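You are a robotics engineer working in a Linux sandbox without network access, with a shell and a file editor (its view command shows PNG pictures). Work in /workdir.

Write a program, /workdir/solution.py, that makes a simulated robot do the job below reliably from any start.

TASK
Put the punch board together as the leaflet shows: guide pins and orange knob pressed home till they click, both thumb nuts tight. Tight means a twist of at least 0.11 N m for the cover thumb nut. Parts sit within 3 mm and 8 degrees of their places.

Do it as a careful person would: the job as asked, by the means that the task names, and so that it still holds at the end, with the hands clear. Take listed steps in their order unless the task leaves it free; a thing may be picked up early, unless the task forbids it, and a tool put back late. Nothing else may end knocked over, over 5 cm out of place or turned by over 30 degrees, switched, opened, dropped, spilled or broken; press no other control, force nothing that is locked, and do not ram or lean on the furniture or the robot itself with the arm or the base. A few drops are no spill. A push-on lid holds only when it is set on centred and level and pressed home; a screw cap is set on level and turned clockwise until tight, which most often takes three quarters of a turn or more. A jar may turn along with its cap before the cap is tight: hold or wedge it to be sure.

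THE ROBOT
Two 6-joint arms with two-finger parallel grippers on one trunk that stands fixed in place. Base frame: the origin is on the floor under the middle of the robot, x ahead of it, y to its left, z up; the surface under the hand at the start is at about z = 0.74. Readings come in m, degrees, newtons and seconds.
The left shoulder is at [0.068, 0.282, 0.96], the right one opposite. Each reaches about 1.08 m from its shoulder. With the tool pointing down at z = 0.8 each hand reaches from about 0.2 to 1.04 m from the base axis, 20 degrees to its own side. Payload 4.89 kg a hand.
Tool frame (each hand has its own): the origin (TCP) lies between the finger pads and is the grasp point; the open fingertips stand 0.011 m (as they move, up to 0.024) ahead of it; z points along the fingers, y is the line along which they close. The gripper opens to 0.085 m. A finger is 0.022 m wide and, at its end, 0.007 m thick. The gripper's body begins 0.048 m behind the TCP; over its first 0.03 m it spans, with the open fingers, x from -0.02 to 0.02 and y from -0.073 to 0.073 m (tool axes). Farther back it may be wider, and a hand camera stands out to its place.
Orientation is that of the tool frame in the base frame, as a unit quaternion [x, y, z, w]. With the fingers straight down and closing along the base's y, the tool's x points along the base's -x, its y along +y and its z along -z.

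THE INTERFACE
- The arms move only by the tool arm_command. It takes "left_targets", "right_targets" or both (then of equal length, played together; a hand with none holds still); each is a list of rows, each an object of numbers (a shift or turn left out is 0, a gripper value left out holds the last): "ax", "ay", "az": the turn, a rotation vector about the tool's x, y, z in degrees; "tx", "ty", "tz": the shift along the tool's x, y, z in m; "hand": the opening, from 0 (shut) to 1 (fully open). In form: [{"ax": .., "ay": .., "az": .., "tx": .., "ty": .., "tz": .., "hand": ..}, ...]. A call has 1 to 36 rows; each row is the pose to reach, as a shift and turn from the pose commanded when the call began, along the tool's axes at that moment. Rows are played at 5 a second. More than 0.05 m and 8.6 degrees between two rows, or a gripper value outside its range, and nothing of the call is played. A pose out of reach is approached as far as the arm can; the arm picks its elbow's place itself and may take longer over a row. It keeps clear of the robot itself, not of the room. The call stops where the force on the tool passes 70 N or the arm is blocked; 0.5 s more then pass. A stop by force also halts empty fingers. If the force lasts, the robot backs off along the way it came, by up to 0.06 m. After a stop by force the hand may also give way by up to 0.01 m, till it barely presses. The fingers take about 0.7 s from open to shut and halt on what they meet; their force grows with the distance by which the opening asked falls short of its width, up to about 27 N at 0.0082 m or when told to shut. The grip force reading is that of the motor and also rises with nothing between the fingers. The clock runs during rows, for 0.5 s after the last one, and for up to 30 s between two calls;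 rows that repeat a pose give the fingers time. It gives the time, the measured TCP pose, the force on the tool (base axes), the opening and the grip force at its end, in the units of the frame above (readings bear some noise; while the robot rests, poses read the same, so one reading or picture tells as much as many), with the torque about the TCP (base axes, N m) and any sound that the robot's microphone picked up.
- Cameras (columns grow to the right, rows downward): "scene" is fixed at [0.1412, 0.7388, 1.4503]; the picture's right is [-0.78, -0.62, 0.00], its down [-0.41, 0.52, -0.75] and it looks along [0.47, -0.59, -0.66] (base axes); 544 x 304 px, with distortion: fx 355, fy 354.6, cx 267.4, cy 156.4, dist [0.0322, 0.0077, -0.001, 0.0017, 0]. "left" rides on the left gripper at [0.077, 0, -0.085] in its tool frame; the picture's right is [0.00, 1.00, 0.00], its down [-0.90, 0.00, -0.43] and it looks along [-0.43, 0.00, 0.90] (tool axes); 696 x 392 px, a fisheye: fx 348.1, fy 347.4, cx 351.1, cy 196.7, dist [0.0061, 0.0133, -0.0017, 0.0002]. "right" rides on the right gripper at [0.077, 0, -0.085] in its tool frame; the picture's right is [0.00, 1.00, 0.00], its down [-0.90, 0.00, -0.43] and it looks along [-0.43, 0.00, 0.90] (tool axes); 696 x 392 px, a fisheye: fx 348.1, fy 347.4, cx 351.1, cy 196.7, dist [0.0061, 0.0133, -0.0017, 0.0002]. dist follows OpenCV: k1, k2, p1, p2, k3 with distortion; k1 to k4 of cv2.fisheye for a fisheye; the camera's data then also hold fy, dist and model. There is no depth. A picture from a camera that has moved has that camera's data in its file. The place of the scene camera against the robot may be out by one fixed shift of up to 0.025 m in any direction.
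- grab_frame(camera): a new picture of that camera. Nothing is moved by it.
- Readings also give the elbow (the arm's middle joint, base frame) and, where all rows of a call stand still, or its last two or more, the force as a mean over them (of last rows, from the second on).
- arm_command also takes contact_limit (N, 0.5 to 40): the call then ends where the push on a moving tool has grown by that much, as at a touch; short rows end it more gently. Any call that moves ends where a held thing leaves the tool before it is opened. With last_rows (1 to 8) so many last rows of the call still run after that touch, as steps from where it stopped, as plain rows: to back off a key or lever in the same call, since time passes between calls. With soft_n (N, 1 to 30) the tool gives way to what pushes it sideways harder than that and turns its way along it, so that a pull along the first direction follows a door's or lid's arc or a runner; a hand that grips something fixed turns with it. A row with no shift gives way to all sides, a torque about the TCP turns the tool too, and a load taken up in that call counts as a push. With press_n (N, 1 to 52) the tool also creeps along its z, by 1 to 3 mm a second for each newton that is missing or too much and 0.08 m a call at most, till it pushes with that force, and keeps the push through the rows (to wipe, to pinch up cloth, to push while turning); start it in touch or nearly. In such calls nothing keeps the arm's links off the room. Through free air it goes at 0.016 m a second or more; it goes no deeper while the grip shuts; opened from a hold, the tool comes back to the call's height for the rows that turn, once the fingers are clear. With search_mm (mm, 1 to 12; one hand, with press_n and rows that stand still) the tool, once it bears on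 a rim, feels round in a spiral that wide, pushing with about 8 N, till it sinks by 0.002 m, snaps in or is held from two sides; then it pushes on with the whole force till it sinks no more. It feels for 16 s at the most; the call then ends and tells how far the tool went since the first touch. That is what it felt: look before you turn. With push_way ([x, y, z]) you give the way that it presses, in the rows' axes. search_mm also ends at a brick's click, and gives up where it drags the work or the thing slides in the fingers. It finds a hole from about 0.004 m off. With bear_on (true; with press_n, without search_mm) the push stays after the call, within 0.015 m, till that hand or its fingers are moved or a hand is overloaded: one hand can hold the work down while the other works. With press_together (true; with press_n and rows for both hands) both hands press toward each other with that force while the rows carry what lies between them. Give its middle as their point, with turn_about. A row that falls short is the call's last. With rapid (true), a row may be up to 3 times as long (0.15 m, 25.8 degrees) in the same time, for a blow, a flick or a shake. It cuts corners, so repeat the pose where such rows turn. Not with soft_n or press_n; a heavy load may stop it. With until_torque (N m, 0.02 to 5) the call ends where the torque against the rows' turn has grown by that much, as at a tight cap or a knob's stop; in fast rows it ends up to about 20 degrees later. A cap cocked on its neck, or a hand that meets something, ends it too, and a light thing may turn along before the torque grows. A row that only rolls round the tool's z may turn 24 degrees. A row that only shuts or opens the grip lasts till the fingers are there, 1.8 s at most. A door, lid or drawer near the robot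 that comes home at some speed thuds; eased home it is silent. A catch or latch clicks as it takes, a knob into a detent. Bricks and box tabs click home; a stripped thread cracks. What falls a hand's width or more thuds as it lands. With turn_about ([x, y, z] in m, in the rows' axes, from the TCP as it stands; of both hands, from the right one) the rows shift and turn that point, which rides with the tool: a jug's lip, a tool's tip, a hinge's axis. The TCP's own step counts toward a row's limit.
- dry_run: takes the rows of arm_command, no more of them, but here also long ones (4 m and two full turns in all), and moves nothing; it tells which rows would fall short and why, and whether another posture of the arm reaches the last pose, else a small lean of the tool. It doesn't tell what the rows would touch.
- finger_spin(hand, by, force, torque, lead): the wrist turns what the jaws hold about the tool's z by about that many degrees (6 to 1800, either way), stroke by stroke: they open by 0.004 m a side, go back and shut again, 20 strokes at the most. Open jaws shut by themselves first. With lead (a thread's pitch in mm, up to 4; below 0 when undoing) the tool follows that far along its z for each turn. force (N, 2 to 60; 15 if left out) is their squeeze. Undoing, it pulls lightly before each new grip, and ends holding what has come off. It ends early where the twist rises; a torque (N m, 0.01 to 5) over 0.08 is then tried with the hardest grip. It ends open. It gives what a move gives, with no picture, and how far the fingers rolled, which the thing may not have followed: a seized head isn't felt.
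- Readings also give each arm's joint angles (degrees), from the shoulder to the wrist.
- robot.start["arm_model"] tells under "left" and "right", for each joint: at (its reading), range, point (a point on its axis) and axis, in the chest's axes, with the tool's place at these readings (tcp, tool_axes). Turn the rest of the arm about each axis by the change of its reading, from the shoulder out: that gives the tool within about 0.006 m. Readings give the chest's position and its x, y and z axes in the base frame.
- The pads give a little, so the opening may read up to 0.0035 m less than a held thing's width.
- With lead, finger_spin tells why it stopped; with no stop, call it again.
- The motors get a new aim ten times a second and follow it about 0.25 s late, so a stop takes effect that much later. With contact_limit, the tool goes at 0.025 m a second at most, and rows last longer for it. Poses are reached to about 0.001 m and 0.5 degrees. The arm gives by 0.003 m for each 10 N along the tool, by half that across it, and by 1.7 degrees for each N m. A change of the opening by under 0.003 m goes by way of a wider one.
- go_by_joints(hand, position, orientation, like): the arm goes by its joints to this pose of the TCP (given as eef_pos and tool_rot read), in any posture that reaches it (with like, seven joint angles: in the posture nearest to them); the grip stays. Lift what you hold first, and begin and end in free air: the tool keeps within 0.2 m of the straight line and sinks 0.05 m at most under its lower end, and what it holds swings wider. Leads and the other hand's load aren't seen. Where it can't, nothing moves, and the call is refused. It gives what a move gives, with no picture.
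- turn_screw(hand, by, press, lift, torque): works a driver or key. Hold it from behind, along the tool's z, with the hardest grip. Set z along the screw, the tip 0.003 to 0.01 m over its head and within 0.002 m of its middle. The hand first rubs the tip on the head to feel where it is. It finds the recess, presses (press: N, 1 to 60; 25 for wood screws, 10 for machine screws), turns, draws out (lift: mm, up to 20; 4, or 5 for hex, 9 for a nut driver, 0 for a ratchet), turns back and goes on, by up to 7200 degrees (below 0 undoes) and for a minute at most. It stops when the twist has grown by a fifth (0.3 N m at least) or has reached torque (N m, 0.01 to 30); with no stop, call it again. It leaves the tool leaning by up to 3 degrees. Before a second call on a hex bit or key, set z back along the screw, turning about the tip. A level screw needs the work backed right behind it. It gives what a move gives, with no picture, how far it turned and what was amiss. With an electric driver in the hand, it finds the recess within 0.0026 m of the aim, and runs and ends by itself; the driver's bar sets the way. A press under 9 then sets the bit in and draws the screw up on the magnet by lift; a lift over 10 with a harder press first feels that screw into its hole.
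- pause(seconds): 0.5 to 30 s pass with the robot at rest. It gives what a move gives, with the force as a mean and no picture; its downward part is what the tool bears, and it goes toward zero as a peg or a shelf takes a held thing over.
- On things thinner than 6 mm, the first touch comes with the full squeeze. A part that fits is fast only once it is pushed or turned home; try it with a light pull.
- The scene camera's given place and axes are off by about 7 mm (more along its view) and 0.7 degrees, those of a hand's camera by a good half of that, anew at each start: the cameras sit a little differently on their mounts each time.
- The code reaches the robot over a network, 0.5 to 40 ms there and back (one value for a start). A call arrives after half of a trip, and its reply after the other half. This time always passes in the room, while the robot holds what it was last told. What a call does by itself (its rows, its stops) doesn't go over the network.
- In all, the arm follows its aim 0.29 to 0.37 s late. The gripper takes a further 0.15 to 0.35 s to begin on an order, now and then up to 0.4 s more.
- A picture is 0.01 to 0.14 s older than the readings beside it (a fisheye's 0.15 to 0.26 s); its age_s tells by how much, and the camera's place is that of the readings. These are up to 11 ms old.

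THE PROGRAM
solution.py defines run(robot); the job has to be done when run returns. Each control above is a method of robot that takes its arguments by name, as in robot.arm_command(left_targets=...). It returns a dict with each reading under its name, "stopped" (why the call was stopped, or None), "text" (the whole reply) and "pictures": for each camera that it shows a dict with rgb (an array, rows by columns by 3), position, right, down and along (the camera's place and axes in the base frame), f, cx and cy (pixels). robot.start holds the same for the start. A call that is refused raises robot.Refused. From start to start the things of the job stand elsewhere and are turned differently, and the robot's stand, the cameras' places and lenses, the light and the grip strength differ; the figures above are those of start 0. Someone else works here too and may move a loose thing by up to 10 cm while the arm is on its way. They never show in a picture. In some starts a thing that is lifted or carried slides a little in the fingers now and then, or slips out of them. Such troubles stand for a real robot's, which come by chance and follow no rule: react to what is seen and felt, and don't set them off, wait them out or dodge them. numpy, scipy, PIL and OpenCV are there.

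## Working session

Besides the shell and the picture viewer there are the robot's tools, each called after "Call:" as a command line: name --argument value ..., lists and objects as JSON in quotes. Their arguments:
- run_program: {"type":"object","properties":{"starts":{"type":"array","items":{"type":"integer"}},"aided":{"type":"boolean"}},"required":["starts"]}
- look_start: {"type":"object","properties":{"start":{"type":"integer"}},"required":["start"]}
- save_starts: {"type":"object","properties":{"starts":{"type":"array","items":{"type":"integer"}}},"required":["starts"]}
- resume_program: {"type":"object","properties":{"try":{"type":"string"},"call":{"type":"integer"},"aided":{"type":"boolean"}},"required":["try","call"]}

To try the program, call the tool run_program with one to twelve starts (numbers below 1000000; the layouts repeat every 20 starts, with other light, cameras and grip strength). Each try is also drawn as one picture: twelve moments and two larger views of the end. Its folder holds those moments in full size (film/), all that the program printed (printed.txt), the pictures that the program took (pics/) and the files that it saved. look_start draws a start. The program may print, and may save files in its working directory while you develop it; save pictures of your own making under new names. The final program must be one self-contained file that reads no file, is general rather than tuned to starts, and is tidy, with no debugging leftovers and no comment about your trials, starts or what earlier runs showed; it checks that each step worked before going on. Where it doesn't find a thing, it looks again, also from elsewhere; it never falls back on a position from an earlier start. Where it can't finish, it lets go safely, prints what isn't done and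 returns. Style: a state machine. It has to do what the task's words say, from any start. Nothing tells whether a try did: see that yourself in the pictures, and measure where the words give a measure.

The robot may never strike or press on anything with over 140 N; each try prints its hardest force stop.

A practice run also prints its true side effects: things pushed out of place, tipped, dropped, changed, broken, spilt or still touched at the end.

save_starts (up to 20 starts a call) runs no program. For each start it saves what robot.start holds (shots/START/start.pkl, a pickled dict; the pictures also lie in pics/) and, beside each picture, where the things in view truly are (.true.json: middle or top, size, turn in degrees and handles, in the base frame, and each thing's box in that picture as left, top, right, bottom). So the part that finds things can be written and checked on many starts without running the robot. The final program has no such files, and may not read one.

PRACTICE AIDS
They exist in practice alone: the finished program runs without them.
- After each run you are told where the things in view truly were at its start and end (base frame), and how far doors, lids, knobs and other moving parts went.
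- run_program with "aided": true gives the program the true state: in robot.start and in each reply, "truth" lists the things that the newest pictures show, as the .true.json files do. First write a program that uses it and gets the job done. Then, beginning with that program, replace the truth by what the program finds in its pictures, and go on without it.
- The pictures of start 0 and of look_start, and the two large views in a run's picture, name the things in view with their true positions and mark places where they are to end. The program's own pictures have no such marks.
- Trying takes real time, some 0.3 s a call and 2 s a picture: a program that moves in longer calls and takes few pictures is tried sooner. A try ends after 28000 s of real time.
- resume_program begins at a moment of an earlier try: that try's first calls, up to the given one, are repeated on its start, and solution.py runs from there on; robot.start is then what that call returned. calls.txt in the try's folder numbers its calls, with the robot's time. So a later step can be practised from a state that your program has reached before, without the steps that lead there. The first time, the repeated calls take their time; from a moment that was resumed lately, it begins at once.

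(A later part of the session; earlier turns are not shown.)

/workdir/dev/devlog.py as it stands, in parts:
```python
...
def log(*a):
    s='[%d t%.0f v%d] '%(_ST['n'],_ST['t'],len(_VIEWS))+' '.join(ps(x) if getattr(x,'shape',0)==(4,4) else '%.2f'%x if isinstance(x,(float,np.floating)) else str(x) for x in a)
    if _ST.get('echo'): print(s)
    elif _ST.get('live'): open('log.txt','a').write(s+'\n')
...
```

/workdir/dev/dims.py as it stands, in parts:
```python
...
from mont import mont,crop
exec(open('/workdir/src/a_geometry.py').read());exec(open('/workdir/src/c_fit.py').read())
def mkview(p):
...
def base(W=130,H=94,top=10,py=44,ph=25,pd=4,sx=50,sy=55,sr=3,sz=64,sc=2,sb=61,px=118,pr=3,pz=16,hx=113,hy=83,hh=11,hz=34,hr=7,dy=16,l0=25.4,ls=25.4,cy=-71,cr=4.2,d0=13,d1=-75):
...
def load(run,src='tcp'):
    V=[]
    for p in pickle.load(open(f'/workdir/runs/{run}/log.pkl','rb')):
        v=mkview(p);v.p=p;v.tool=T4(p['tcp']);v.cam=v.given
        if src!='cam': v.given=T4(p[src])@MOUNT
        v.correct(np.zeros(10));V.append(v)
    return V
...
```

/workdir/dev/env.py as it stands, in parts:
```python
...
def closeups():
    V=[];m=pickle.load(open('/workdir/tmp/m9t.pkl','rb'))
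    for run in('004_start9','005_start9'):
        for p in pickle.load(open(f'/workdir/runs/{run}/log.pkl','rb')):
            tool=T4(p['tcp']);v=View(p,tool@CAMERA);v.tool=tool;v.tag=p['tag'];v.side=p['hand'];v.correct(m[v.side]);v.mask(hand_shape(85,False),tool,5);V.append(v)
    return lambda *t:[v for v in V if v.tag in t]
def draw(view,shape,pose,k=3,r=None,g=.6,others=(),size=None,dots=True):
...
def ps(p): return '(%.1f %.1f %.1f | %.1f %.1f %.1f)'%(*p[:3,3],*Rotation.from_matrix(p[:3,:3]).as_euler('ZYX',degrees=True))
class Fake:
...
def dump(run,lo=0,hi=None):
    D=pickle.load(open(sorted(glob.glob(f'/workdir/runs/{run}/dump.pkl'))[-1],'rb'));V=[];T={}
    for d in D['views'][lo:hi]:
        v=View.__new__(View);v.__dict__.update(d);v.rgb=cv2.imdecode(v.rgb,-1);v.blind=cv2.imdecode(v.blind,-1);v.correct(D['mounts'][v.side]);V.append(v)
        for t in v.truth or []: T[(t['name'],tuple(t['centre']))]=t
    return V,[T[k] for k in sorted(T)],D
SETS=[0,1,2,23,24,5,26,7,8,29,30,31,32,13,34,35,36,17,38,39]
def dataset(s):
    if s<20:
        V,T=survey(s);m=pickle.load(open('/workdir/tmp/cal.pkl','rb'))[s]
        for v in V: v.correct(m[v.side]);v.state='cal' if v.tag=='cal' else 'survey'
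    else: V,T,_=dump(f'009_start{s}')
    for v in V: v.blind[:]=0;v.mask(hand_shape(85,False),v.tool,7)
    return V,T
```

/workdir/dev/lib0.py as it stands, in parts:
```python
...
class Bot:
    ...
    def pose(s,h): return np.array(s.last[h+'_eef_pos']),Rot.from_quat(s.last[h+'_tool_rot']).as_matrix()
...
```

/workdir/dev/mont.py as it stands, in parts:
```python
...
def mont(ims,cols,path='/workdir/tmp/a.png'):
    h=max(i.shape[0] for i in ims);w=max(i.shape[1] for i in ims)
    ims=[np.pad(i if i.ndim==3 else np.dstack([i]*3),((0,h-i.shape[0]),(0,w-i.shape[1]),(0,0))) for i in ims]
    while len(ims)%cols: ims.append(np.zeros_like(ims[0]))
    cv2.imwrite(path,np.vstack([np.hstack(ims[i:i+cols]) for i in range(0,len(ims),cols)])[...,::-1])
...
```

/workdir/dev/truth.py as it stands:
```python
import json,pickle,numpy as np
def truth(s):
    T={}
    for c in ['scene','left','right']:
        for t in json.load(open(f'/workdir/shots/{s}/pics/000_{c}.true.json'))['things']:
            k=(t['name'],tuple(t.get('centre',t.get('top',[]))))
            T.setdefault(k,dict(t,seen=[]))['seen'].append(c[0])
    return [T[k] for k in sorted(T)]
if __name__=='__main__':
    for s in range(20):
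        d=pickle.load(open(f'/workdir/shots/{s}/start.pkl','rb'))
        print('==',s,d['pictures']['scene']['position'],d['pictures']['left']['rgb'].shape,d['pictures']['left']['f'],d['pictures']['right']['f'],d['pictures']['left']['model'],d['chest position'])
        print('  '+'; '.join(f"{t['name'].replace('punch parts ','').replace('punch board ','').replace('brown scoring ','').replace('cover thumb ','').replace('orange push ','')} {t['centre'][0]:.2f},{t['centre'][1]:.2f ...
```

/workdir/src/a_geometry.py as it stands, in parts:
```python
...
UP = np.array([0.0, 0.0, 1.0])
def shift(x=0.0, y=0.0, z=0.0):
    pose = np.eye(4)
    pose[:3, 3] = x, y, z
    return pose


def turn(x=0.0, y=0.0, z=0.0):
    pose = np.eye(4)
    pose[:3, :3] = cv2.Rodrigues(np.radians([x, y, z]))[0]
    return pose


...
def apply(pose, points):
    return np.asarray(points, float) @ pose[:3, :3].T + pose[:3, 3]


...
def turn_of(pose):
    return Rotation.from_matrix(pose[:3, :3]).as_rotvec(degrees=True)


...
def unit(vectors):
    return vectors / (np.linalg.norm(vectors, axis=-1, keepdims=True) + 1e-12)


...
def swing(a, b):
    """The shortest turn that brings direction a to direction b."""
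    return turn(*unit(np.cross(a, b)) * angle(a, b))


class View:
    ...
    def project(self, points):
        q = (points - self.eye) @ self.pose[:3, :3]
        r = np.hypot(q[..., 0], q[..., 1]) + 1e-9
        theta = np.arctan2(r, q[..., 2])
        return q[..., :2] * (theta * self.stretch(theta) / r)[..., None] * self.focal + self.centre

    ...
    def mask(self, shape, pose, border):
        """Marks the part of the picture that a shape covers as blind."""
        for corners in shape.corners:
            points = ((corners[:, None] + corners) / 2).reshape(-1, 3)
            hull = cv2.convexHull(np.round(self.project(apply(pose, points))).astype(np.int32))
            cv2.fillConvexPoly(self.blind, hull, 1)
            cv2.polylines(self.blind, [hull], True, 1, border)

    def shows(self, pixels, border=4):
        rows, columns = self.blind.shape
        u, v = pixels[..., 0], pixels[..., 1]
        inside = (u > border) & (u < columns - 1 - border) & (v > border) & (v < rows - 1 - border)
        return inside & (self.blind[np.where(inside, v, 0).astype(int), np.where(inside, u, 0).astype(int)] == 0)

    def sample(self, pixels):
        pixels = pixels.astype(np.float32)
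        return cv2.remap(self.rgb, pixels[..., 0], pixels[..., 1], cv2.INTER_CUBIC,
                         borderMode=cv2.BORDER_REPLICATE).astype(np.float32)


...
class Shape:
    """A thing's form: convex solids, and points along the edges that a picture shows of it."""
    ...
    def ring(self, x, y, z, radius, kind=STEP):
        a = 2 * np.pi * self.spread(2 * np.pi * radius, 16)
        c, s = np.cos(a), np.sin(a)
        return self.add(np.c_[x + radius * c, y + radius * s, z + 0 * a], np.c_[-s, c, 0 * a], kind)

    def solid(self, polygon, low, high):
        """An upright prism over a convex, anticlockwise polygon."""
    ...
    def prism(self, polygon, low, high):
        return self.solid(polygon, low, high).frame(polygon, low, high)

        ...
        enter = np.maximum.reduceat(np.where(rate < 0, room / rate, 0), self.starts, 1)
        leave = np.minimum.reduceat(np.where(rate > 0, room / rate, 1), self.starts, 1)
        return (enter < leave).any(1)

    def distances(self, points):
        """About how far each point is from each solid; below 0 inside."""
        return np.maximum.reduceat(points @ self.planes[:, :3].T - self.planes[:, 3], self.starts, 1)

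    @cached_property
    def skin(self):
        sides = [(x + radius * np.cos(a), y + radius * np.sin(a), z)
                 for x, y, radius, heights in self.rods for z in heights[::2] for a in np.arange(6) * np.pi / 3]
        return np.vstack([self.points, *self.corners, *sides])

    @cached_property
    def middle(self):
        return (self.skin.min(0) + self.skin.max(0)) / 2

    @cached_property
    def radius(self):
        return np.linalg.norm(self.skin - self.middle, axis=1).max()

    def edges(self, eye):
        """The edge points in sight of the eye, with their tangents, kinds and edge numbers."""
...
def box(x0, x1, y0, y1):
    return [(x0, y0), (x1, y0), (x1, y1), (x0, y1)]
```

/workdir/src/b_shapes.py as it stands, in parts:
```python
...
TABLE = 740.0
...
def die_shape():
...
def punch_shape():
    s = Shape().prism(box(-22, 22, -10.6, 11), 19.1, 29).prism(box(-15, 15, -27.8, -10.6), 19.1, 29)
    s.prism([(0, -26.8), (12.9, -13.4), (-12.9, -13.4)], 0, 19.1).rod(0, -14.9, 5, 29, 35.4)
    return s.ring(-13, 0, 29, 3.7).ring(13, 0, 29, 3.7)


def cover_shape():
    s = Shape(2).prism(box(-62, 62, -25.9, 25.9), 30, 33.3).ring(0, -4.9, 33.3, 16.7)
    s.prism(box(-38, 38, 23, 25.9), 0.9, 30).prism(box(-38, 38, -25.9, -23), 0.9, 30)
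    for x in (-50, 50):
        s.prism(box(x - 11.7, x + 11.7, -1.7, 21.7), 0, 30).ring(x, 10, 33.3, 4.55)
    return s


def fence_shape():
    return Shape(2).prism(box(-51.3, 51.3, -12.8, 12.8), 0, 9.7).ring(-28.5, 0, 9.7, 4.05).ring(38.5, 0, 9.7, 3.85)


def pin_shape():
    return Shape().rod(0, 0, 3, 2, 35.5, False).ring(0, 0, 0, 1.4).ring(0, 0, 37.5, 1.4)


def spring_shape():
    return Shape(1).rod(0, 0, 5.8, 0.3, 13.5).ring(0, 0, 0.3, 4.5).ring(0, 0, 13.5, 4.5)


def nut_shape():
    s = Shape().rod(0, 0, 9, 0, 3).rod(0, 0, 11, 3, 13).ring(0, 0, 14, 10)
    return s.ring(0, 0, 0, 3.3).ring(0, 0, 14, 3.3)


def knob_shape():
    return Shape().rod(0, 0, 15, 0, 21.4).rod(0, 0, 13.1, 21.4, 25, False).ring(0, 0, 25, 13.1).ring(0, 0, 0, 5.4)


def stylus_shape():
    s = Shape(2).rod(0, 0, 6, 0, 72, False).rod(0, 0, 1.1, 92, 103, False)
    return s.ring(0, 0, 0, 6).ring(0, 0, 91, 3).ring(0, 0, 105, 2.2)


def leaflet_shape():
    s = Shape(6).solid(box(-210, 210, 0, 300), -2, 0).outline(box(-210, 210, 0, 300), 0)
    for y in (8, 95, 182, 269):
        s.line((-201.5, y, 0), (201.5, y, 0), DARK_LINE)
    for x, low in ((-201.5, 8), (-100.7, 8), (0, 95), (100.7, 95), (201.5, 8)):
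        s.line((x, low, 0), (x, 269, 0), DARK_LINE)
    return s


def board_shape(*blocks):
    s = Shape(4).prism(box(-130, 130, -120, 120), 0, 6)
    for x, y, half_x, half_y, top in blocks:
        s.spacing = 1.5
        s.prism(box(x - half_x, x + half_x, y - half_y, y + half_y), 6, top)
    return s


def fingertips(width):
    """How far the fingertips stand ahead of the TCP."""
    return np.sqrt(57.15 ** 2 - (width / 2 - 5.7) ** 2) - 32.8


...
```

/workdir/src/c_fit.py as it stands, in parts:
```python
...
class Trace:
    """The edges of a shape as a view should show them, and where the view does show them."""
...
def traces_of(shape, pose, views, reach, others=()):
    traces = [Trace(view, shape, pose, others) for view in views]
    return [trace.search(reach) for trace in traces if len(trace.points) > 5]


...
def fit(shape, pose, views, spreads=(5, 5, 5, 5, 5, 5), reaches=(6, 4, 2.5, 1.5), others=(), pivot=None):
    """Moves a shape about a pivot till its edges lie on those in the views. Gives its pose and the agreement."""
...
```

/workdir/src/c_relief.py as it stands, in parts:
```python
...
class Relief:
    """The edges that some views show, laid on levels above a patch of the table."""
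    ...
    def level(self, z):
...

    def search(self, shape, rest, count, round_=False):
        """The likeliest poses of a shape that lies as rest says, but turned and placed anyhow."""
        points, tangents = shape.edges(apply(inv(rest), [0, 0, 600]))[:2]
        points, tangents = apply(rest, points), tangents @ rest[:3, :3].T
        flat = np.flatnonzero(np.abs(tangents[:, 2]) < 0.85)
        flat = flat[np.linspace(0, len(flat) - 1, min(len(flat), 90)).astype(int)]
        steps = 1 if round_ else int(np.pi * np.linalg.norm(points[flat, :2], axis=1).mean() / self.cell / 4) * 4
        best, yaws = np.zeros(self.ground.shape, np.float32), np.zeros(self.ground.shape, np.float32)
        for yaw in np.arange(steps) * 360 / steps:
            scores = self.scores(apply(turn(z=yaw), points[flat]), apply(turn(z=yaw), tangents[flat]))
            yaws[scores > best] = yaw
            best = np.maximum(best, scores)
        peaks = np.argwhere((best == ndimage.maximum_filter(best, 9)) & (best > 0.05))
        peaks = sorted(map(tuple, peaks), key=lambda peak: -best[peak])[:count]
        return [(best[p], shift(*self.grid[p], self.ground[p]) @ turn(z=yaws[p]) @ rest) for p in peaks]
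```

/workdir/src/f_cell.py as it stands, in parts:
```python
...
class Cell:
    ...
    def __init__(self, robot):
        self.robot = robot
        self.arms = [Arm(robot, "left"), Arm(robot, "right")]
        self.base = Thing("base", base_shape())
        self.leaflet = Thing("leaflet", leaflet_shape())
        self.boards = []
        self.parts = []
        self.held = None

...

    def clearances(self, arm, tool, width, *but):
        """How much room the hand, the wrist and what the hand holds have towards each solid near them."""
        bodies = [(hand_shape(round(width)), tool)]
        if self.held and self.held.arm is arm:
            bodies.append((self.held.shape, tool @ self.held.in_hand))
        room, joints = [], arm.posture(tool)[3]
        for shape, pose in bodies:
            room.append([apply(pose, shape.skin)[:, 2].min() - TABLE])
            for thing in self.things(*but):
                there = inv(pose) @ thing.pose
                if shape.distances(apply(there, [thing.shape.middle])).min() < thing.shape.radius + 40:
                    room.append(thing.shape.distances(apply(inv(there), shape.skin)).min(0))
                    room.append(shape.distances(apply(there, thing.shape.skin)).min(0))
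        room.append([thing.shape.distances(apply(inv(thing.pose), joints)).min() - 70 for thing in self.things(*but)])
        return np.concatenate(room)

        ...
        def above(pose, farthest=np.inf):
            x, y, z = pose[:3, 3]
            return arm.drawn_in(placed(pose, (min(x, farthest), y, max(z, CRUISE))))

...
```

View /workdir/tmp/a.png

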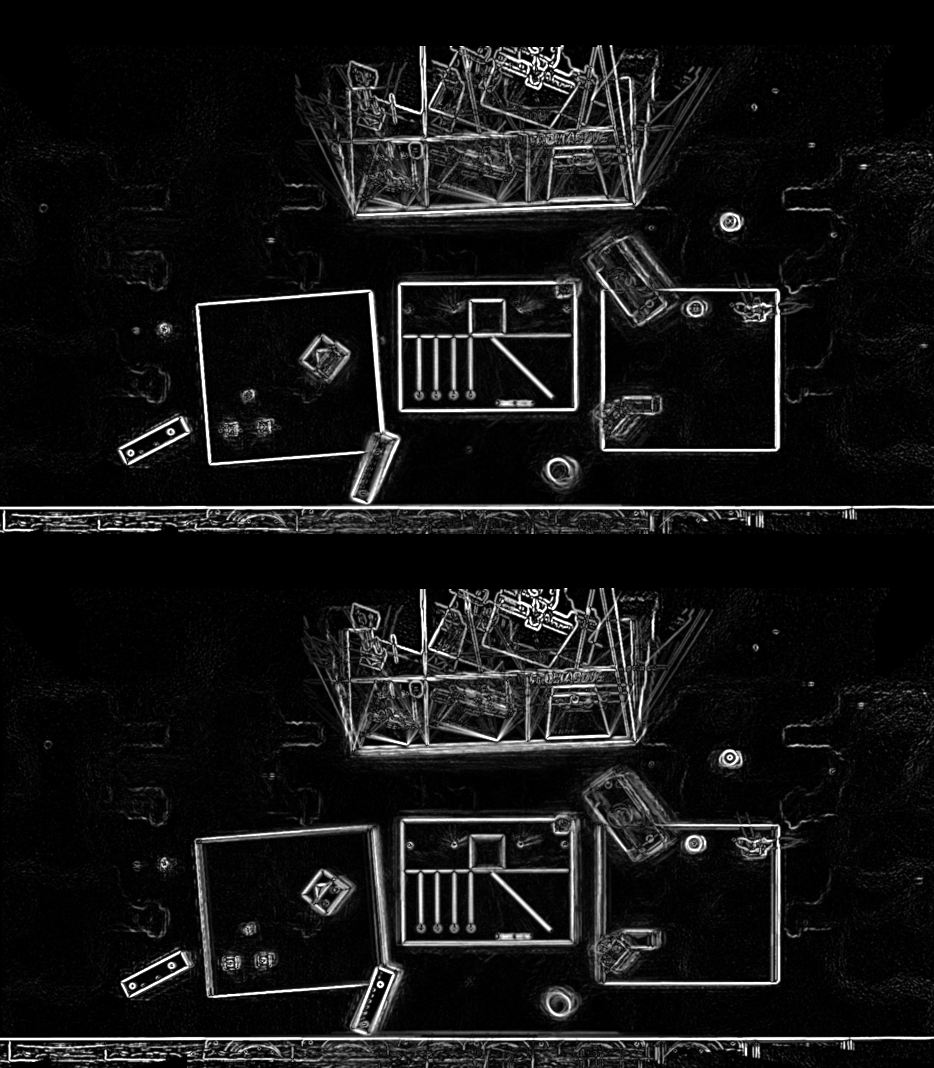

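```bash
cd /workdir; sed -i 's/flat = np.flatnonzero(np.abs(tangents\[:, 2\]) < 0.85)/flat = np.flatnonzero((np.abs(tangents[:, 2]) < 0.9) \& (points[:, 2] < 90))/' src/c_relief.py
cat > /tmp/v.py <<'E'
exec(open('dev/env.py').read())
from scipy.optimize import minimize
C=closeups();vs=C('block');B=shift(695,-385,740)@turn(z=-90)
def f(x,r): 
    T=traces_of(Shape().prism(box(*x[:4]),6,x[4]),B,vs,r);return -sum((t.worth*t.quality*np.exp(-.5*(t.offset/(.4*r))**2)).sum() for t in T)/sum(t.worth.sum() for t in T)
x=np.array([-95,-55,-78,-56,25.])
for r in(10,5,2.5): o=minimize(f,x,args=(r,),method='Nelder-Mead',options=dict(initial_simplex=x+np.r_[np.zeros((1,5)),np.eye(5)*r/4],maxfev=150));x=o.x;print(x,o.fun)
L=leaflet_shape()
for s in SETS:
    V,T=dataset(s);t0=time.time();S=[v for v in V if v.state!='cal']
    R=Relief(S,(300,-600),(1250,600),4);c=R.search(L,turn(x=62),3);t1=time.time()
    o=[]
    for a,p in c[:2]:
        q,g=fit(L,p,[v for v in S if Trace(v,L,p).share>.2],(9,9,.3,3,.1,.1),(9,6,4,2.5),pivot=p) if 0 else fit(L,p,[v for v in S if Trace(v,L,p).share>.2],(9,9,1,2,2,5),(9,6,4,2.5));o.append('%.2f %.2f %s'%(a,g,ps(q)))
    e=R.level(0)[0][64:-64,64:-64];e=np.percentile(e,30,axis=1)
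    print(s,[(t['centre'][:2],t['yaw']) for t in T if 'leaf' in t['name']],' | '.join(o),'edge',300+4*e[:120].argmax(),[t['centre'][0] for t in T if 'parts board' in t['name']])
E
python3 /tmp/v.py
```

```text
[-95.45 -56.74 -76.45 -53.2   24.75] -0.30058623118555755
[-94.84 -56.09 -76.09 -50.76  24.04] -0.2633517318141229
[-94.74 -56.29 -76.43 -50.16  24.22] -0.2158478961067249
0 [([0.981, -0.038], -88.0)] 0.26 0.13 (435.4 3.5 740.2 | -90.0 0.2 61.9) | 0.26 0.12 (435.8 161.8 740.5 | -90.0 0.2 62.0) edge 640 [0.645, 0.634]
1 [([1.129, -0.043], -90.0)] 0.26 0.29 (1032.7 -49.9 738.1 | 90.1 -0.5 63.6) | 0.24 0.30 (586.3 183.4 741.5 | 89.9 0.2 62.8) edge 300 [0.795, 0.795]
2 [([1.011, 0.005], -96.0)] 0.23 0.13 (486.0 385.0 738.9 | -89.9 0.1 62.5) | 0.23 0.14 (486.5 361.3 739.8 | -90.0 0.2 62.7) edge 524 [0.695, 0.678]
23 [([1.08, 0.126], -98.0)] 0.26 0.26 (536.4 114.3 735.9 | 90.0 0.8 62.8) | 0.26 0.28 (536.5 -156.0 740.8 | 90.1 -0.2 62.9) edge 716 [0.745, 0.732]
24 [([1.05, -0.019], -92.0)] 0.26 0.33 (536.4 264.6 735.5 | 90.0 -0.3 64.7) | 0.26 0.34 (536.5 391.2 736.4 | 90.0 0.6 65.0) edge 716 [0.749, 0.733]
5 [([1.006, 0.056], -88.0)] 0.25 0.67 (910.2 51.5 745.0 | -87.7 0.0 60.3) | 0.25 0.42 (909.8 78.5 744.0 | -87.3 0.6 60.7) edge 680 [0.695, 0.695]
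26 [([1.117, 0.083], -93.0)] 0.28 0.31 (1020.8 82.4 740.0 | 86.1 0.5 62.0) | 0.24 0.27 (586.2 -175.3 739.7 | 90.1 0.0 62.3) edge 612 [0.8, 0.795]
7 [([1.003, 0.017], -95.0)] 0.25 0.15 (483.0 312.7 738.8 | -89.8 -0.0 61.2) | 0.25 0.15 (483.0 406.8 739.7 | -89.7 0.2 61.4) edge 300 [0.695, 0.688]
8 [([1.107, 0.034], -91.0)] 0.25 0.22 (586.9 -331.4 737.9 | 90.2 -0.6 62.3) | 0.25 0.24 (586.5 -172.3 739.6 | 90.0 -0.0 62.3) edge 604 [0.795, 0.806]
29 [([1.031, -0.098], -90.0)] 0.32 0.70 (935.3 -97.1 745.2 | -90.3 0.1 60.1) | 0.24 0.13 (486.0 -29.2 740.7 | -90.0 -0.3 62.2) edge 728 [0.695, 0.695]
30 [([1.052, 0.084], -92.0)] 0.25 0.35 (959.6 77.4 740.5 | 85.0 3.6 61.9) | 0.24 0.25 (536.7 -179.5 736.4 | 90.3 0.1 64.8) edge 680 [0.745, 0.738]
31 [([0.945, 0.033], -93.0)] 0.26 0.11 (435.7 212.5 740.4 | -89.9 -0.3 62.0) | 0.26 0.11 (435.7 253.1 740.2 | -90.0 0.2 62.0) edge 660 [0.645, 0.658]
32 [([1.027, -0.095], -89.0)] 0.28 0.67 (930.7 -96.3 745.1 | -89.1 0.1 60.0) | 0.25 0.10 (485.9 405.5 740.9 | -89.9 0.5 62.2) edge 632 [0.693, 0.683]
13 [([1.123, 0.032], -84.0)] 0.24 0.24 (586.2 -328.0 739.7 | 89.9 0.1 62.6) | 0.24 0.25 (586.5 -168.3 738.6 | 89.9 0.2 62.6) edge 604 [0.796, 0.793]
34 [([1.083, -0.09], -89.0)] 0.27 0.37 (536.1 260.0 736.3 | 90.0 0.3 62.7) | 0.26 0.37 (536.2 218.8 736.4 | 90.0 0.1 62.6) edge 300 [0.745, 0.745]
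35 [([1.08, 0.12], -89.0)] 0.24 0.37 (536.5 215.5 737.8 | 90.0 0.4 64.9) | 0.24 0.37 (536.4 194.4 737.8 | 90.0 0.5 64.9) edge 564 [0.75, 0.745]
36 [([1.025, -0.033], -92.0)] 0.25 0.28 (936.5 2.2 740.1 | 90.7 -1.2 61.9) | 0.24 0.13 (484.4 -307.2 739.5 | -89.9 0.2 62.0) edge 528 [0.699, 0.695]
17 [([1.157, -0.043], -90.0)] 0.27 0.31 (635.8 396.1 738.2 | 90.0 0.1 62.9) | 0.26 0.30 (635.9 360.0 738.3 | 90.0 -0.0 62.9) edge 300 [0.85, 0.845]
38 [([1.107, 0.053], -74.0)] 0.26 0.28 (586.6 -174.3 738.2 | 90.2 -0.9 63.0) | 0.26 0.28 (586.5 -154.1 738.7 | 90.2 -1.0 63.0) edge 300 [0.795, 0.795]
39 [([1.051, -0.039], -92.0)] 0.27 0.34 (536.6 -48.1 737.8 | 90.1 -0.0 65.2) | 0.26 0.34 (536.5 -27.1 736.9 | 90.0 -0.4 65.0) edge 700 [0.745, 0.745]
```

```bash
cd /workdir; cat > /tmp/v.py <<'E'
exec(open('dev/env.py').read())
C=closeups();B=shift(695,-385,740)@turn(z=-90)
mont([draw(v,Shape().prism(box(-95,-56,-76.4,-57),6,24.5),B,size=250) for v in C('block')],6)
E
python3 /tmp/v.py
```

```text
(no output)
```

View /workdir/tmp/a.png

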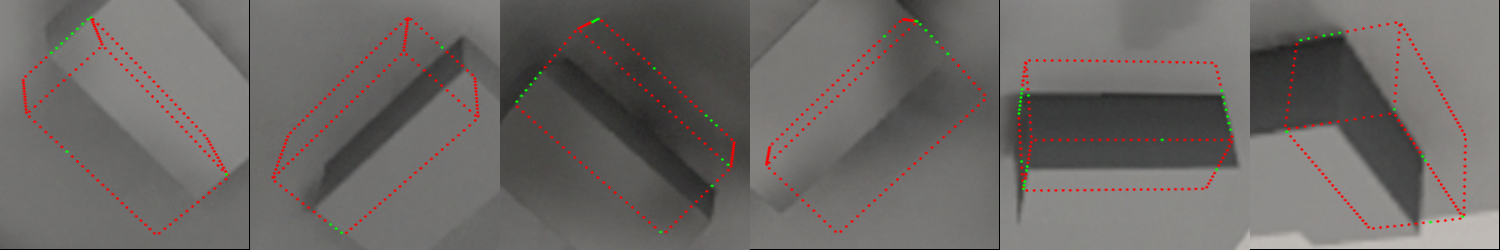

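```bash
cd /workdir; cat > /tmp/v.py <<'E'
exec(open('dev/env.py').read())
from scipy.optimize import minimize
from scipy.spatial import ConvexHull
C=closeups();vs=C('block');B=shift(695,-385,740)@turn(z=-90)
def f(x,r): 
    T=traces_of(Shape().prism(box(*x[:4]),6,x[4]),B,vs,r);return -sum((t.worth*t.quality*np.exp(-.5*(t.offset/(.4*r))**2)).sum() for t in T)/sum(t.worth.sum() for t in T)
x=np.array([-95,-55,-64,-42,25.])
for r in(8,4,2.5): o=minimize(f,x,args=(r,),method='Nelder-Mead',options=dict(initial_simplex=x+np.r_[np.zeros((1,5)),np.eye(5)*r/4],maxfev=150));x=o.x;print(x,o.fun)
rng=np.random.default_rng(0)
for n in('die','punch','cover'):
    s=globals()[n+'_shape']();P=rng.uniform(s.skin.min(0),s.skin.max(0),(40000,3));com=P[s.distances(P).min(1)<0].mean(0);K=np.vstack(s.corners);print(n,com)
    h=lambda d:((K-com)@d.T).max(0)
    for e in np.unique(ConvexHull(K).equations.round(5),axis=0):
        d=e[:3];D=unit(d+0.06*unit(np.cross(d,rng.normal(size=(200,3)))))
        if (h(D)>h(d[None])).all(): print('  ',turn_of(swing(d+1e-5,-UP)).round(1),h(d[None]))
E
python3 /tmp/v.py
```

```text
[-95.15 -56.25 -65.74 -42.07  24.71] -0.7161385666558493
[-94.7  -56.37 -65.66 -41.99  24.54] -0.671301151685
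[-94.69 -56.4  -65.68 -42.02  24.67] -0.6239455467326589
die [0.13 5.63 6.26]
   [ -0. -90.  -0.] [24.03]
   [-0.  0.  0.] [6.26]
   [-127.3  127.3   -0. ] [8.54]
   [-90.   0.  -0.] [18.27]
   [-0. 90.  0.] [23.77]
punch [-0.05 -8.83 21.7 ]
   [ -0. -90.  -0.] [21.95]
   [ 33.9 -83.4   0. ] [21.]
   [ -0.  -64.5   0. ] [20.93]
   [ 26.  -63.8   0. ] [20.52]
   [ 40.9 -42.5   0. ] [21.83]
   [90.  0.  0.] [18.97]
   [-163.    0.   -0.] [12.79]
   [-38.1   0.    0. ] [14.27]
   [-90.   0.  -0.] [19.83]
   [40.9 42.5  0. ] [21.9]
   [26.  63.8  0. ] [20.61]
   [-0.  64.5  0. ] [21.02]
   [33.9 83.4  0. ] [21.09]
   [-0. 90.  0.] [22.05]
cover [ 0.47  4.72 20.43]
   [ -0. -90.  -0.] [62.47]
   [ -0.  -89.4   0. ] [62.37]
   [90.  0.  0.] [30.62]
   [2.1 0.  0. ] [20.65]
   [-0.  0.  0.] [20.43]
   [-127.3  127.3   -0. ] [12.87]
   [-90.   0.  -0.] [21.18]
   [-0.  89.4  0. ] [61.44]
   [-0. 90.  0.] [61.53]
```

```bash
cd /workdir; python3 - <<'E'
s=open('src/b_shapes.py').read()
s=s.replace('''    s = Shape(6).solid(box(-210, 210, 0, 300), -2, 0).outline(box(-210, 210, 0, 300), 0)
''','''    s = Shape(6).solid(box(-210, 210, -4, 300), -4, 0).solid(box(-210, 210, 75, 225), -130, 0)
    s.outline(box(-210, 210, 0, 300), 0)
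''')
s=s[:s.index('def board_shape')]+'''def board_shape(stands=(), blocks=()):
    s = Shape(4).prism(box(-130, 130, -120, 120), 0, 6)
    s.spacing = 1.5
    for x, y, half, top, bore in stands:
        s.prism(box(x - half, x + half, y - half, y + half), 6, top).ring(x, y, top, bore)
    for outline, top in blocks:
        s.prism(outline, 6, top)
    return s


'''+s[s.index('def fingertips'):]
open('src/b_shapes.py','w').write(s)
s=open('src/c_relief.py').read()
s=s.replace('count, round_=False):','count, span=360):').replace('but turned and placed anyhow.','placed anywhere and turned within span.')
s=s.replace('steps = 1 if round_ else int(np.pi * np.linalg.norm(points[flat, :2], axis=1).mean() / self.cell / 4) * 4','steps = 1 + int(np.radians(span) * np.linalg.norm(points[flat, :2], axis=1).mean() / self.cell / 2)')
s=s.replace('np.arange(steps) * 360 / steps:','(np.arange(steps) / steps - 0.5) * span:')
open('src/c_relief.py','w').write(s)
s=open('src/f_cell.py').read()
s=s.replace('''        self.boards = []
        self.parts = []
''','''        self.boards = [Thing("board with the pins", board_shape(PIN_STANDS)),
                       Thing("board with the stylus", board_shape([STYLUS_STAND], [PUNCH_REST]))]
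        self.parts = leaflet_parts()
''').replace('''    def clearances(''','''    def ground(self, points, margin=0.0):
        """The height of the table, the board or the base under each point."""
        heights = np.full(points.shape[:-1], TABLE)
        for thing, half, top in [(board, (130, 120), 6) for board in self.boards] + [(self.base, (130, 94), 10)]:
            if thing.pose is not None:
                local = (points[..., :2] - thing.pose[:2, 3]) @ thing.pose[:2, :2]
                heights[(np.abs(local) - margin < half).all(-1)] = TABLE + top
        return heights

    def clearances(''')
open('src/f_cell.py','w').write(s)
E
cat > src/e_parts.py <<'E'
# ---------------------------------------------------------------- the parts

PIN_STANDS = [(-45, -70, 8.8, 18, 3.8), (-95, -70, 8.8, 18, 3.8)]
STYLUS_STAND = (95, 85, 11.8, 28, 7.2)
PUNCH_REST = (box(-94.7, -56.3, -65.7, -42), 24.7)

UPRIGHT, ON_FRONT, ON_BACK, UPSIDE_DOWN = np.eye(4), turn(x=90), turn(x=-90), turn(x=180)


class Thing:
    """Something on the table. Its pose is None as long as it hasn't been found."""

    def __init__(self, name, shape, pose=None):
        self.name, self.shape, self.pose = name, shape, pose

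    @property
    def middle(self):
        return apply(self.pose, self.shape.middle)


class Part(Thing):
    """A part of the punch board; its seat is its place on the base."""

    rests = (UPRIGHT,)      # how it lies as a rule
    fallen = ()             # how else it can lie
    doubles = ()            # turns after which it looks much the same
    round = False

    def __init__(self, name, seat):
        super().__init__(name, self.shape)
        self.seat, self.done = seat, False

    def resting(self, rest):
        """The part's pose when it lies that way on level ground, with its middle over the origin."""
        return shift(*-apply(rest, self.shape.middle)[:2], -apply(rest, self.shape.skin)[:, 2].min()) @ rest

    def turned(self, pose, by):
        return pose @ shift(*self.shape.middle) @ by @ shift(*-self.shape.middle)


class Die(Part):
    shape, colour = die_shape(), "grey"
    fallen = (UPSIDE_DOWN, ON_BACK, turn(y=90), turn(y=-90))


class Pin(Part):
    shape, colour, round = pin_shape(), "grey", True
    rests, fallen = (ON_FRONT,), (UPRIGHT,)


class Spring(Part):
    shape, colour, round = spring_shape(), "grey", True
    rests = (UPRIGHT, ON_FRONT)


class Punch(Part):
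    shape, colour = punch_shape(), "grey"
    rests = (turn(x=-36.3), UPRIGHT)
    fallen = (turn(x=-163), ON_FRONT, ON_BACK, turn(y=65), turn(y=-65))


class Fence(Part):
    shape = fence_shape()
    fallen, doubles = (ON_FRONT,), (turn(z=180),)


class InchFence(Fence):
    colour = "cream"


class CentimetreFence(Fence):
    colour = "orange"


class Cover(Part):
    shape, colour = cover_shape(), "navy"
    fallen, doubles = (UPSIDE_DOWN, ON_FRONT, ON_BACK), (turn(z=180),)


class Nut(Part):
    shape, colour, round = nut_shape(), "brass", True
    rests, doubles = (UPRIGHT, ON_FRONT), (UPSIDE_DOWN,)


class Knob(Part):
    shape, colour, round = knob_shape(), "orange", True
    rests, doubles = (UPRIGHT, ON_FRONT), (UPSIDE_DOWN,)


class Stylus(Part):
    shape, colour, round = stylus_shape(), "brown", True
    rests = (ON_FRONT,)


def leaflet_parts():
    """The parts in the leaflet's order."""
    return [Die("die block", shift(0, 44, 4.6)),
            Pin("left guide pin", shift(-13, 55, 6)), Pin("right guide pin", shift(13, 55, 6)),
            Spring("left spring", shift(-13, 55, 19.5)), Spring("right spring", shift(13, 55, 19.5)),
            Punch("notch punch", shift(0, 55, 14.4)),
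            InchFence("inch fence", shift(-78.5, 55, 10) @ turn(z=180)),
            CentimetreFence("centimetre fence", shift(78.5, 55, 10)),
            Cover("head cover", shift(0, 45, 20)),
            Nut("left thumb nut", shift(-50, 55, 53.3)), Nut("right thumb nut", shift(50, 55, 53.3)),
            Knob("orange knob", shift(0, 40, 43.5)),
            Stylus("stylus", shift(112, 83, 10))]


E
cat > src/g_find.py <<'E'
# ---------------------------------------------------------------- finding things

LEVEL = (5, 5, 0.01, 0.01, 0.01, 5)
LOOSE = (5, 5, 5, 12, 12, 12)


def best_views(views, point, count):
    """The views that show a point from nearest and most from above."""
    showing = [view for view in views if view.shows(view.project(point), 15)]
    return sorted(showing, key=lambda view: np.square(view.eye - point).sum() / (view.eye - point)[2])[:count]


def tint(shape, pose, views):
    """A shape's colour against the table's: the logs of red / green, of green / blue and of the brightness."""
    inside = apply(pose, np.vstack([(0.7 * c + 0.3 * c.mean(0))[::1 + len(c) // 12] for c in shape.corners]))
    colours = []
    for view in views:
        pixels = view.project(inside)
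        colours.append(np.log((view.sample(pixels[None])[0][view.shows(pixels)] + 8) / (view.grey + 8)))
    red, green, blue = np.vstack(colours + [np.zeros(3)]).T
    return np.median([red - green, green - blue, green], axis=1)


class Finder(Cell):
    def find_furniture(self, views):
        x, y = self.base.pose[:2, 3]
        relief = Relief(views, (x + 80, y - 300), (x + 400, y + 300), 4)
        guesses = relief.search(self.leaflet.shape, shift(z=5) @ turn(z=-90) @ turn(x=60), 4, 80)
        self.leaflet.pose, score = max((fit(self.leaflet.shape, pose, best_views(views, pose[:3, 3], 6), LEVEL) for _, pose in guesses), key=lambda f: f[1])
        log('leaflet', self.leaflet.pose, score)  #DEV
        for view in views:
            view.mask(self.leaflet.shape, self.leaflet.pose, 1)
        guesses = Relief(views, (400, -700), (1100, 700), 3).search(board_shape(), UPRIGHT, 3, 180)
        for board in self.boards:
            fits = sorted((fit(board.shape, pose @ turn(z=yaw), best_views(views, pose[:3, 3], 6), LEVEL) for _, pose in guesses for yaw in (0, 180)), key=lambda f: -f[1])
            board.pose = fits[0][0]
            log(board.name, board.pose, np.array([f[1] for f in fits]))  #DEV


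E
python3 - <<'E'
s=open('/workdir/src/a_geometry.py').read()
s=s.replace('''        for corners in shape.corners:
            points = ((corners[:, None] + corners) / 2).reshape(-1, 3)
''','''        for corners in shape.corners:
            points = np.array([k * corners[:, None] + (1 - k) * corners for k in (0.25, 0.5)]).reshape(-1, 3)
''')
s=s.replace('''    def sample(self, pixels):''','''    @cached_property
    def grey(self):
        """The colour of the table, which shows the camera's colour cast."""
        colours = self.rgb[::6, ::6][self.blind[::6, ::6] == 0].astype(float)
        warmth = (colours[:, 0] + 8) / (colours[:, 2] + 8)
        return np.percentile(colours[warmth < 1.15 * np.percentile(warmth, 40)], 75, axis=0)

    def sample(self, pixels):''')
open('/workdir/src/a_geometry.py','w').write(s)
E
cat > dev/det.py <<'E'
exec(open('dev/env.py').read());_ST['echo']=0;cv2.setNumThreads(1)
KEY={'die block':'die b','left spring':'spring','notch punch':'notch','inch fence':'inch f','centimetre fence':'centim','head cover':'head','left thumb nut':'thumb','orange knob':'knob'}
out=[]
for s in SETS[int(sys.argv[1])::2]:
    V,T=dataset(s);t0=time.time();c=Finder(Fake(s));b=[t for t in T if 'base' in t['name']][0];c.base.pose=shift(b['centre'][0]*1000,b['centre'][1]*1000,740)@turn(z=b['yaw'])
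    _ST['echo']=1;c.find_furniture(V);t1=time.time()
    R=Relief(V,(min(b.pose[0,3] for b in c.boards)-200,-750),(1150,750),1.5,c.ground)
    for p in c.parts:
        if p.name not in KEY: continue
        tr=np.array([t['centre'] for t in T if KEY[p.name] in t['name']])*1000
        for ri,rest in enumerate(p.rests):
            G=R.search(p.shape,p.resting(rest),16 if 'spring' in p.name else 6,0 if p.round and rest[2,2]>.9 else 360)
            for k,(a,g) in enumerate(G):
                vs=best_views(V,apply(g,p.shape.middle),4);q,sc=fit(p.shape,g,vs,LOOSE);m=apply(q,p.shape.middle)
                near=min(T,key=lambda t:np.linalg.norm(np.array(t['centre'])*1000-m))
                out.append(dict(s=s,name=p.name,ri=ri,k=k,a=a,sc=sc,pose=q,d0=np.linalg.norm((tr-apply(g,p.shape.middle))[:,:2],axis=1),d=np.linalg.norm(tr-m,axis=1),tint=tint(p.shape,q,vs),near=near['name']))
    print(s,t1-t0,time.time()-t1,flush=True)
pickle.dump(out,open(f'tmp/det{sys.argv[1]}.pkl','wb'))
E
export OMP_NUM_THREADS=1; python3 dev/det.py 0 > tmp/o0 2>&1 & python3 dev/det.py 1 > tmp/o1 2>&1; wait; cat tmp/o0 tmp/o1 | sed 's/\[0 t0 v0\] //;s/board with the//;s/ -*0.0 -*0.0)/)/;s/740.0 //' | paste - - - - | cut -c1-260
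```

```text
leaflet (884.8 -41.0 745.0 | -87.8 0.0 60.0) 0.66	 pins (633.8 265.1 | -85.4) [0.78 0.54 0.5  0.47 0.31 0.27]	 stylus (645.1 -334.8 | -90.0) [0.66 0.5  0.48 0.43 0.26 0.24]	0 13.148107528686523 35.029176235198975
leaflet (915.5 14.8 745.0 | -95.5 0.0 60.0) 0.67	 pins (695.2 325.1 | -90.0) [0.71 0.47 0.45 0.42 0.35 0.31]	 stylus (678.2 -273.7 | -89.9) [0.69 0.41 0.4  0.36 0.27 0.27]	2 12.254300117492676 27.3781099319458
leaflet (953.4 -15.9 745.0 | -91.9 0.0 60.0) 0.67	 pins (748.7 280.8 | -88.4) [0.72 0.54 0.5  0.48 0.31 0.3 ]	 stylus (733.2 -335.2 | -90.9) [0.7  0.44 0.44 0.43 0.29 0.28]	24 7.561808109283447 23.94726872444153
leaflet (1020.4 88.6 745.0 | -93.1 -0.0 60.0) 0.72	 pins (800.3 371.5 | -91.4) [0.8  0.54 0.48 0.47 0.3  0.27]	 stylus (794.9 -234.6 | -90.0) [0.7  0.54 0.51 0.38 0.3  0.28]	26 11.51952314376831 30.41283416748047
leaflet (1010.9 35.6 745.0 | -90.8 0.0 60.0) 0.65	 pins (805.2 337.6 | -90.8) [0.74 0.61 0.56 0.48 0.29 0.28]	 stylus (795.0 -285.0 | -90.0) [0.71 0.51 0.46 0.42 0.26 0.25]	8 11.105703830718994 30.873361349105835
leaflet (956.7 97.0 745.0 | -92.0 0.0 60.0) 0.46	 pins (744.9 375.0 | -90.0) [0.72 0.54 0.52 0.47 0.26 0.21]	 stylus (738.2 -242.5 | -87.2) [0.69 0.45 0.42 0.4  0.19 0.17]	30 13.79502248764038 36.17067003250122
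leaflet (930.6 -96.4 745.0 | -89.0 0.0 60.0) 0.66	 pins (693.1 239.8 | -88.4) [0.71 0.51 0.49 0.49 0.19 0.18]	 stylus (683.2 -393.9 | -93.0) [0.74 0.44 0.44 0.39 0.19 0.16]	32 12.889732360839844 34.26418471336365
leaflet (986.7 -92.6 745.0 | -88.5 0.0 60.0) 0.64	 pins (745.0 224.9 | -89.9) [0.78 0.56 0.54 0.5  0.23 0.2 ]	 stylus (745.0 -385.2 | -90.0) [0.71 0.52 0.48 0.42 0.23 0.22]	34 13.591591358184814 32.31891965866089
leaflet (929.2 -20.2 745.0 | -91.6 0.0 60.0) 0.53	 pins (699.3 269.5 | -98.8) [0.75 0.52 0.51 0.43 0.4  0.3 ]	 stylus (694.9 -335.4 | -90.0) [0.72 0.42 0.38 0.36 0.29 0.27]	36 13.105155229568481 34.75303888320923
leaflet (1014.6 26.2 745.0 | -73.6 -0.0 60.0) 0.67	 pins (794.9 375.2 | -90.0) [0.76 0.5  0.48 0.45 0.38 0.3 ]	 stylus (794.6 -234.7 | -89.9) [0.7  0.46 0.45 0.39 0.31 0.27]	38 13.26982307434082 31.976512670516968
leaflet (1032.9 -43.1 745.0 | -90.2 0.0 60.0) 0.69	 pins (794.9 275.0 | -89.9) [0.79 0.62 0.54 0.49 0.35 0.27]	 stylus (795.0 -335.3 | -89.9) [0.77 0.49 0.48 0.46 0.3  0.28]	1 12.162433624267578 29.315133333206177
leaflet (982.7 131.0 745.0 | -98.3 -0.0 60.0) 0.50	 pins (744.9 425.2 | -90.0) [0.75 0.53 0.52 0.46 0.38 0.33]	 stylus (732.0 -169.3 | -87.9) [0.71 0.48 0.46 0.4  0.29 0.28]	23 13.8025803565979 26.009507656097412
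leaflet (910.1 51.9 745.0 | -87.8 0.0 60.0) 0.66	 pins (694.8 375.0 | -90.0) [0.73 0.46 0.44 0.42 0.29 0.25]	 stylus (695.0 -235.0 | -90.0) [0.72 0.43 0.42 0.35 0.24 0.24]	5 9.05184555053711 25.508053302764893
leaflet (907.6 25.4 745.0 | -94.9 0.0 60.0) 0.68	 pins (694.9 325.1 | -90.1) [0.76 0.51 0.49 0.41 0.35 0.3 ]	 stylus (687.8 -270.2 | -92.6) [0.71 0.43 0.43 0.36 0.3  0.27]	7 9.400590181350708 32.7884635925293
leaflet (935.3 -97.0 745.0 | -90.5 0.0 60.0) 0.67	 pins (694.5 233.9 | -88.6) [0.77 0.51 0.49 0.48 0.2  0.17]	 stylus (695.1 -384.8 | -90.0) [0.73 0.44 0.43 0.41 0.16 0.16]	29 13.735451459884644 37.55760431289673
leaflet (845.6 -25.4 745.0 | -92.7 -0.0 60.0) 0.45	 pins (644.9 325.1 | -90.0) [0.76 0.53 0.53 0.51 0.34 0.3 ]	 stylus (657.8 -265.1 | -87.7) [0.73 0.47 0.45 0.45 0.29 0.29]	31 14.922602653503418 37.87916851043701
leaflet (1027.6 22.3 745.0 | -84.2 -0.0 60.0) 0.66	 pins (796.0 343.7 | -86.2) [0.71 0.56 0.54 0.54 0.29 0.23]	 stylus (792.3 -297.2 | -85.9) [0.73 0.46 0.45 0.42 0.24 0.23]	13 10.073875427246094 27.187013149261475
leaflet (983.4 118.4 745.0 | -88.7 -0.0 60.0) 0.68	 pins (750.4 415.5 | -90.1) [0.8  0.59 0.55 0.52 0.36 0.29]	 stylus (744.9 -185.2 | -90.0) [0.76 0.51 0.48 0.43 0.31 0.3 ]	35 11.309608459472656 34.46929407119751
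leaflet (1060.8 -41.1 745.0 | -89.9 -0.0 60.0) 0.64	 pins (844.7 276.0 | -90.0) [0.78 0.49 0.49 0.45 0.25 0.23]	 stylus (851.3 -332.5 | -91.3) [0.69 0.43 0.42 0.37 0.24 0.23]	17 7.493738651275635 23.71852707862854
leaflet (954.7 -34.8 745.0 | -92.2 0.0 60.0) 0.64	 pins (744.9 275.5 | -90.0) [0.74 0.6  0.55 0.48 0.27 0.24]	 stylus (745.3 -335.0 | -89.9) [0.76 0.47 0.42 0.41 0.26 0.22]	39 13.40562105178833 36.133517265319824
```

```bash
cd /workdir; cat > /tmp/v.py <<'E'
exec(open('dev/env.py').read())
O=pickle.load(open('tmp/det0.pkl','rb'))+pickle.load(open('tmp/det1.pkl','rb'))
for n in dict.fromkeys(o['name'] for o in O):
    A=[o for o in O if o['name']==n];tr=[];miss=[]
    for s in SETS:
        B=[o for o in A if o['s']==s]
        for j in range(len(B[0]['d'])):
            g=[o for o in B if o['d'][j]<(10 if 'punch' in n else 3)]
            if g: tr.append(max(g,key=lambda o:o['sc']))
            else: miss.append((s,round(min(o['d'][j] for o in B)),round(min(o['d0'][j] for o in B))))
    F=sorted([o for o in A if o['d'].min()>20],key=lambda o:-o['sc']);t=np.array([o['tint'] for o in tr])
    print(n,'miss',miss,'ranks',sorted(o['k'] for o in tr)[-6:],'relief min %.2f'%min(o['a'] for o in tr),'tint',t.min(0),t.max(0))
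    print('   low',[(o['s'],round(float(o['sc']),2),o['ri']) for o in sorted(tr,key=lambda o:o['sc'])[:7]],'med %.2f'%np.median([o['sc'] for o in tr]),'other rest',[o['s'] for o in tr if o['ri']])
    print('   false',[(o['s'],round(float(o['sc']),2),o['ri'],o['near'][-9:]) for o in F[:7]])
E
python3 /tmp/v.py
```

```text
die block miss [] ranks [0, 0, 0, 0, 0, 0] relief min 0.30 tint [ 0.   -0.02 -0.48] [0.05 0.06 0.26]
   low [(13, 0.74, 0), (38, 0.75, 0), (39, 0.75, 0), (7, 0.75, 0), (5, 0.77, 0), (8, 0.77, 0), (24, 0.78, 0)] med 0.79 other rest []
   false [(1, 0.69, 0, 'die block'), (26, 0.61, 0, 'die block'), (5, 0.59, 0, 'die block'), (32, 0.59, 0, 'die block'), (30, 0.58, 0, 'die block'), (24, 0.58, 0, 'die block'), (13, 0.57, 0, 'die block')]
left spring miss [] ranks [3, 4, 4, 5, 8, 10] relief min 0.16 tint [ 0.01  0.02 -0.76] [ 0.04  0.04 -0.26]
   low [(32, 0.54, 0), (2, 0.55, 0), (7, 0.56, 0), (32, 0.57, 0), (31, 0.58, 0), (5, 0.59, 0), (30, 0.6, 0)] med 0.66 other rest [8]
   false [(23, 0.63, 1, 'tch punch'), (1, 0.61, 0, 'die block'), (36, 0.6, 1, 'tch punch'), (35, 0.59, 0, 'tch punch'), (1, 0.59, 1, 'die block'), (26, 0.59, 1, 'tre fence'), (2, 0.57, 0, 'die block')]
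notch punch miss [(17, 237, 236)] ranks [0, 0, 0, 0, 0, 1] relief min 0.20 tint [-0.   -0.01 -1.25] [ 0.03  0.02 -0.56]
   low [(0, 0.69, 1), (23, 0.71, 0), (29, 0.73, 0), (32, 0.73, 0), (39, 0.75, 0), (2, 0.75, 0), (7, 0.75, 0)] med 0.76 other rest [0]
   false [(1, 0.44, 0, 'die block'), (31, 0.41, 0, 'die block'), (7, 0.4, 1, 'die block'), (35, 0.37, 1, 'die block'), (2, 0.37, 0, 'die block'), (39, 0.36, 0, 'die block'), (35, 0.35, 0, 'die block')]
inch fence miss [] ranks [1, 1, 1, 2, 2, 2] relief min 0.42 tint [-0.06  0.04 -0.09] [0.08 0.14 0.27]
   low [(34, 0.78, 0), (36, 0.81, 0), (32, 0.81, 0), (8, 0.82, 0), (30, 0.83, 0), (2, 0.86, 0), (31, 0.86, 0)] med 0.87 other rest []
   false [(5, 0.92, 0, 'tre fence'), (2, 0.92, 0, 'tre fence'), (8, 0.91, 0, 'tre fence'), (31, 0.89, 0, 'tre fence'), (7, 0.89, 0, 'tre fence'), (29, 0.89, 0, 'tre fence'), (13, 0.88, 0, 'tre fence')]
centimetre fence miss [(0, 4, 1), (39, 4, 1)] ranks [0, 0, 0, 1, 1, 2] relief min 0.49 tint [ 0.27  0.65 -0.5 ] [ 0.43  1.03 -0.14]
   low [(36, 0.7, 0), (26, 0.84, 0), (30, 0.84, 0), (17, 0.84, 0), (24, 0.85, 0), (32, 0.85, 0), (34, 0.86, 0)] med 0.87 other rest []
   false [(35, 0.93, 0, 'nch fence'), (5, 0.92, 0, 'nch fence'), (17, 0.91, 0, 'nch fence'), (29, 0.91, 0, 'nch fence'), (7, 0.9, 0, 'nch fence'), (23, 0.89, 0, 'nch fence'), (38, 0.89, 0, 'nch fence')]
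head cover miss [] ranks [0, 0, 0, 0, 0, 0] relief min 0.38 tint [ 0.01 -0.1  -1.25] [ 0.03 -0.06 -0.81]
   low [(0, 0.69, 0), (39, 0.71, 0), (34, 0.72, 0), (23, 0.73, 0), (24, 0.75, 0), (29, 0.77, 0), (2, 0.77, 0)] med 0.78 other rest []
   false [(32, 0.44, 0, 'ead cover'), (38, 0.42, 0, 'ead cover'), (30, 0.39, 0, 'ead cover'), (31, 0.39, 0, 'ead cover'), (38, 0.39, 0, 'ead cover'), (30, 0.39, 0, 'ead cover'), (13, 0.37, 0, 'ead cover')]
left thumb nut miss [] ranks [1, 1, 1, 1, 1, 4] relief min 0.28 tint [-0.02  0.04 -0.73] [0.23 0.68 0.21]
   low [(34, 0.66, 0), (34, 0.67, 0), (26, 0.68, 0), (30, 0.69, 0), (23, 0.7, 0), (36, 0.7, 0), (0, 0.7, 0)] med 0.74 other rest [2]
   false [(1, 0.56, 1, 'd leaflet'), (26, 0.56, 0, 'guide pin'), (8, 0.55, 0, 'guide pin'), (34, 0.55, 1, 'd leaflet'), (39, 0.55, 0, 'guide pin'), (26, 0.54, 0, 'guide pin'), (34, 0.54, 0, 'guide pin')]
orange knob miss [] ranks [0, 0, 0, 0, 0, 0] relief min 0.45 tint [ 0.38  0.74 -0.44] [ 0.44  1.07 -0.12]
   low [(13, 0.48, 0), (32, 0.55, 0), (31, 0.59, 0), (26, 0.6, 0), (8, 0.61, 0), (1, 0.62, 0), (5, 0.64, 0)] med 0.67 other rest []
   false [(7, 0.53, 1, 'ng stylus'), (38, 0.5, 1, 'thumb nut'), (32, 0.49, 1, 'tre fence'), (38, 0.48, 1, 'thumb nut'), (13, 0.48, 1, 'ead cover'), (7, 0.47, 1, 'die block'), (17, 0.46, 1, 'tre fence')]
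```

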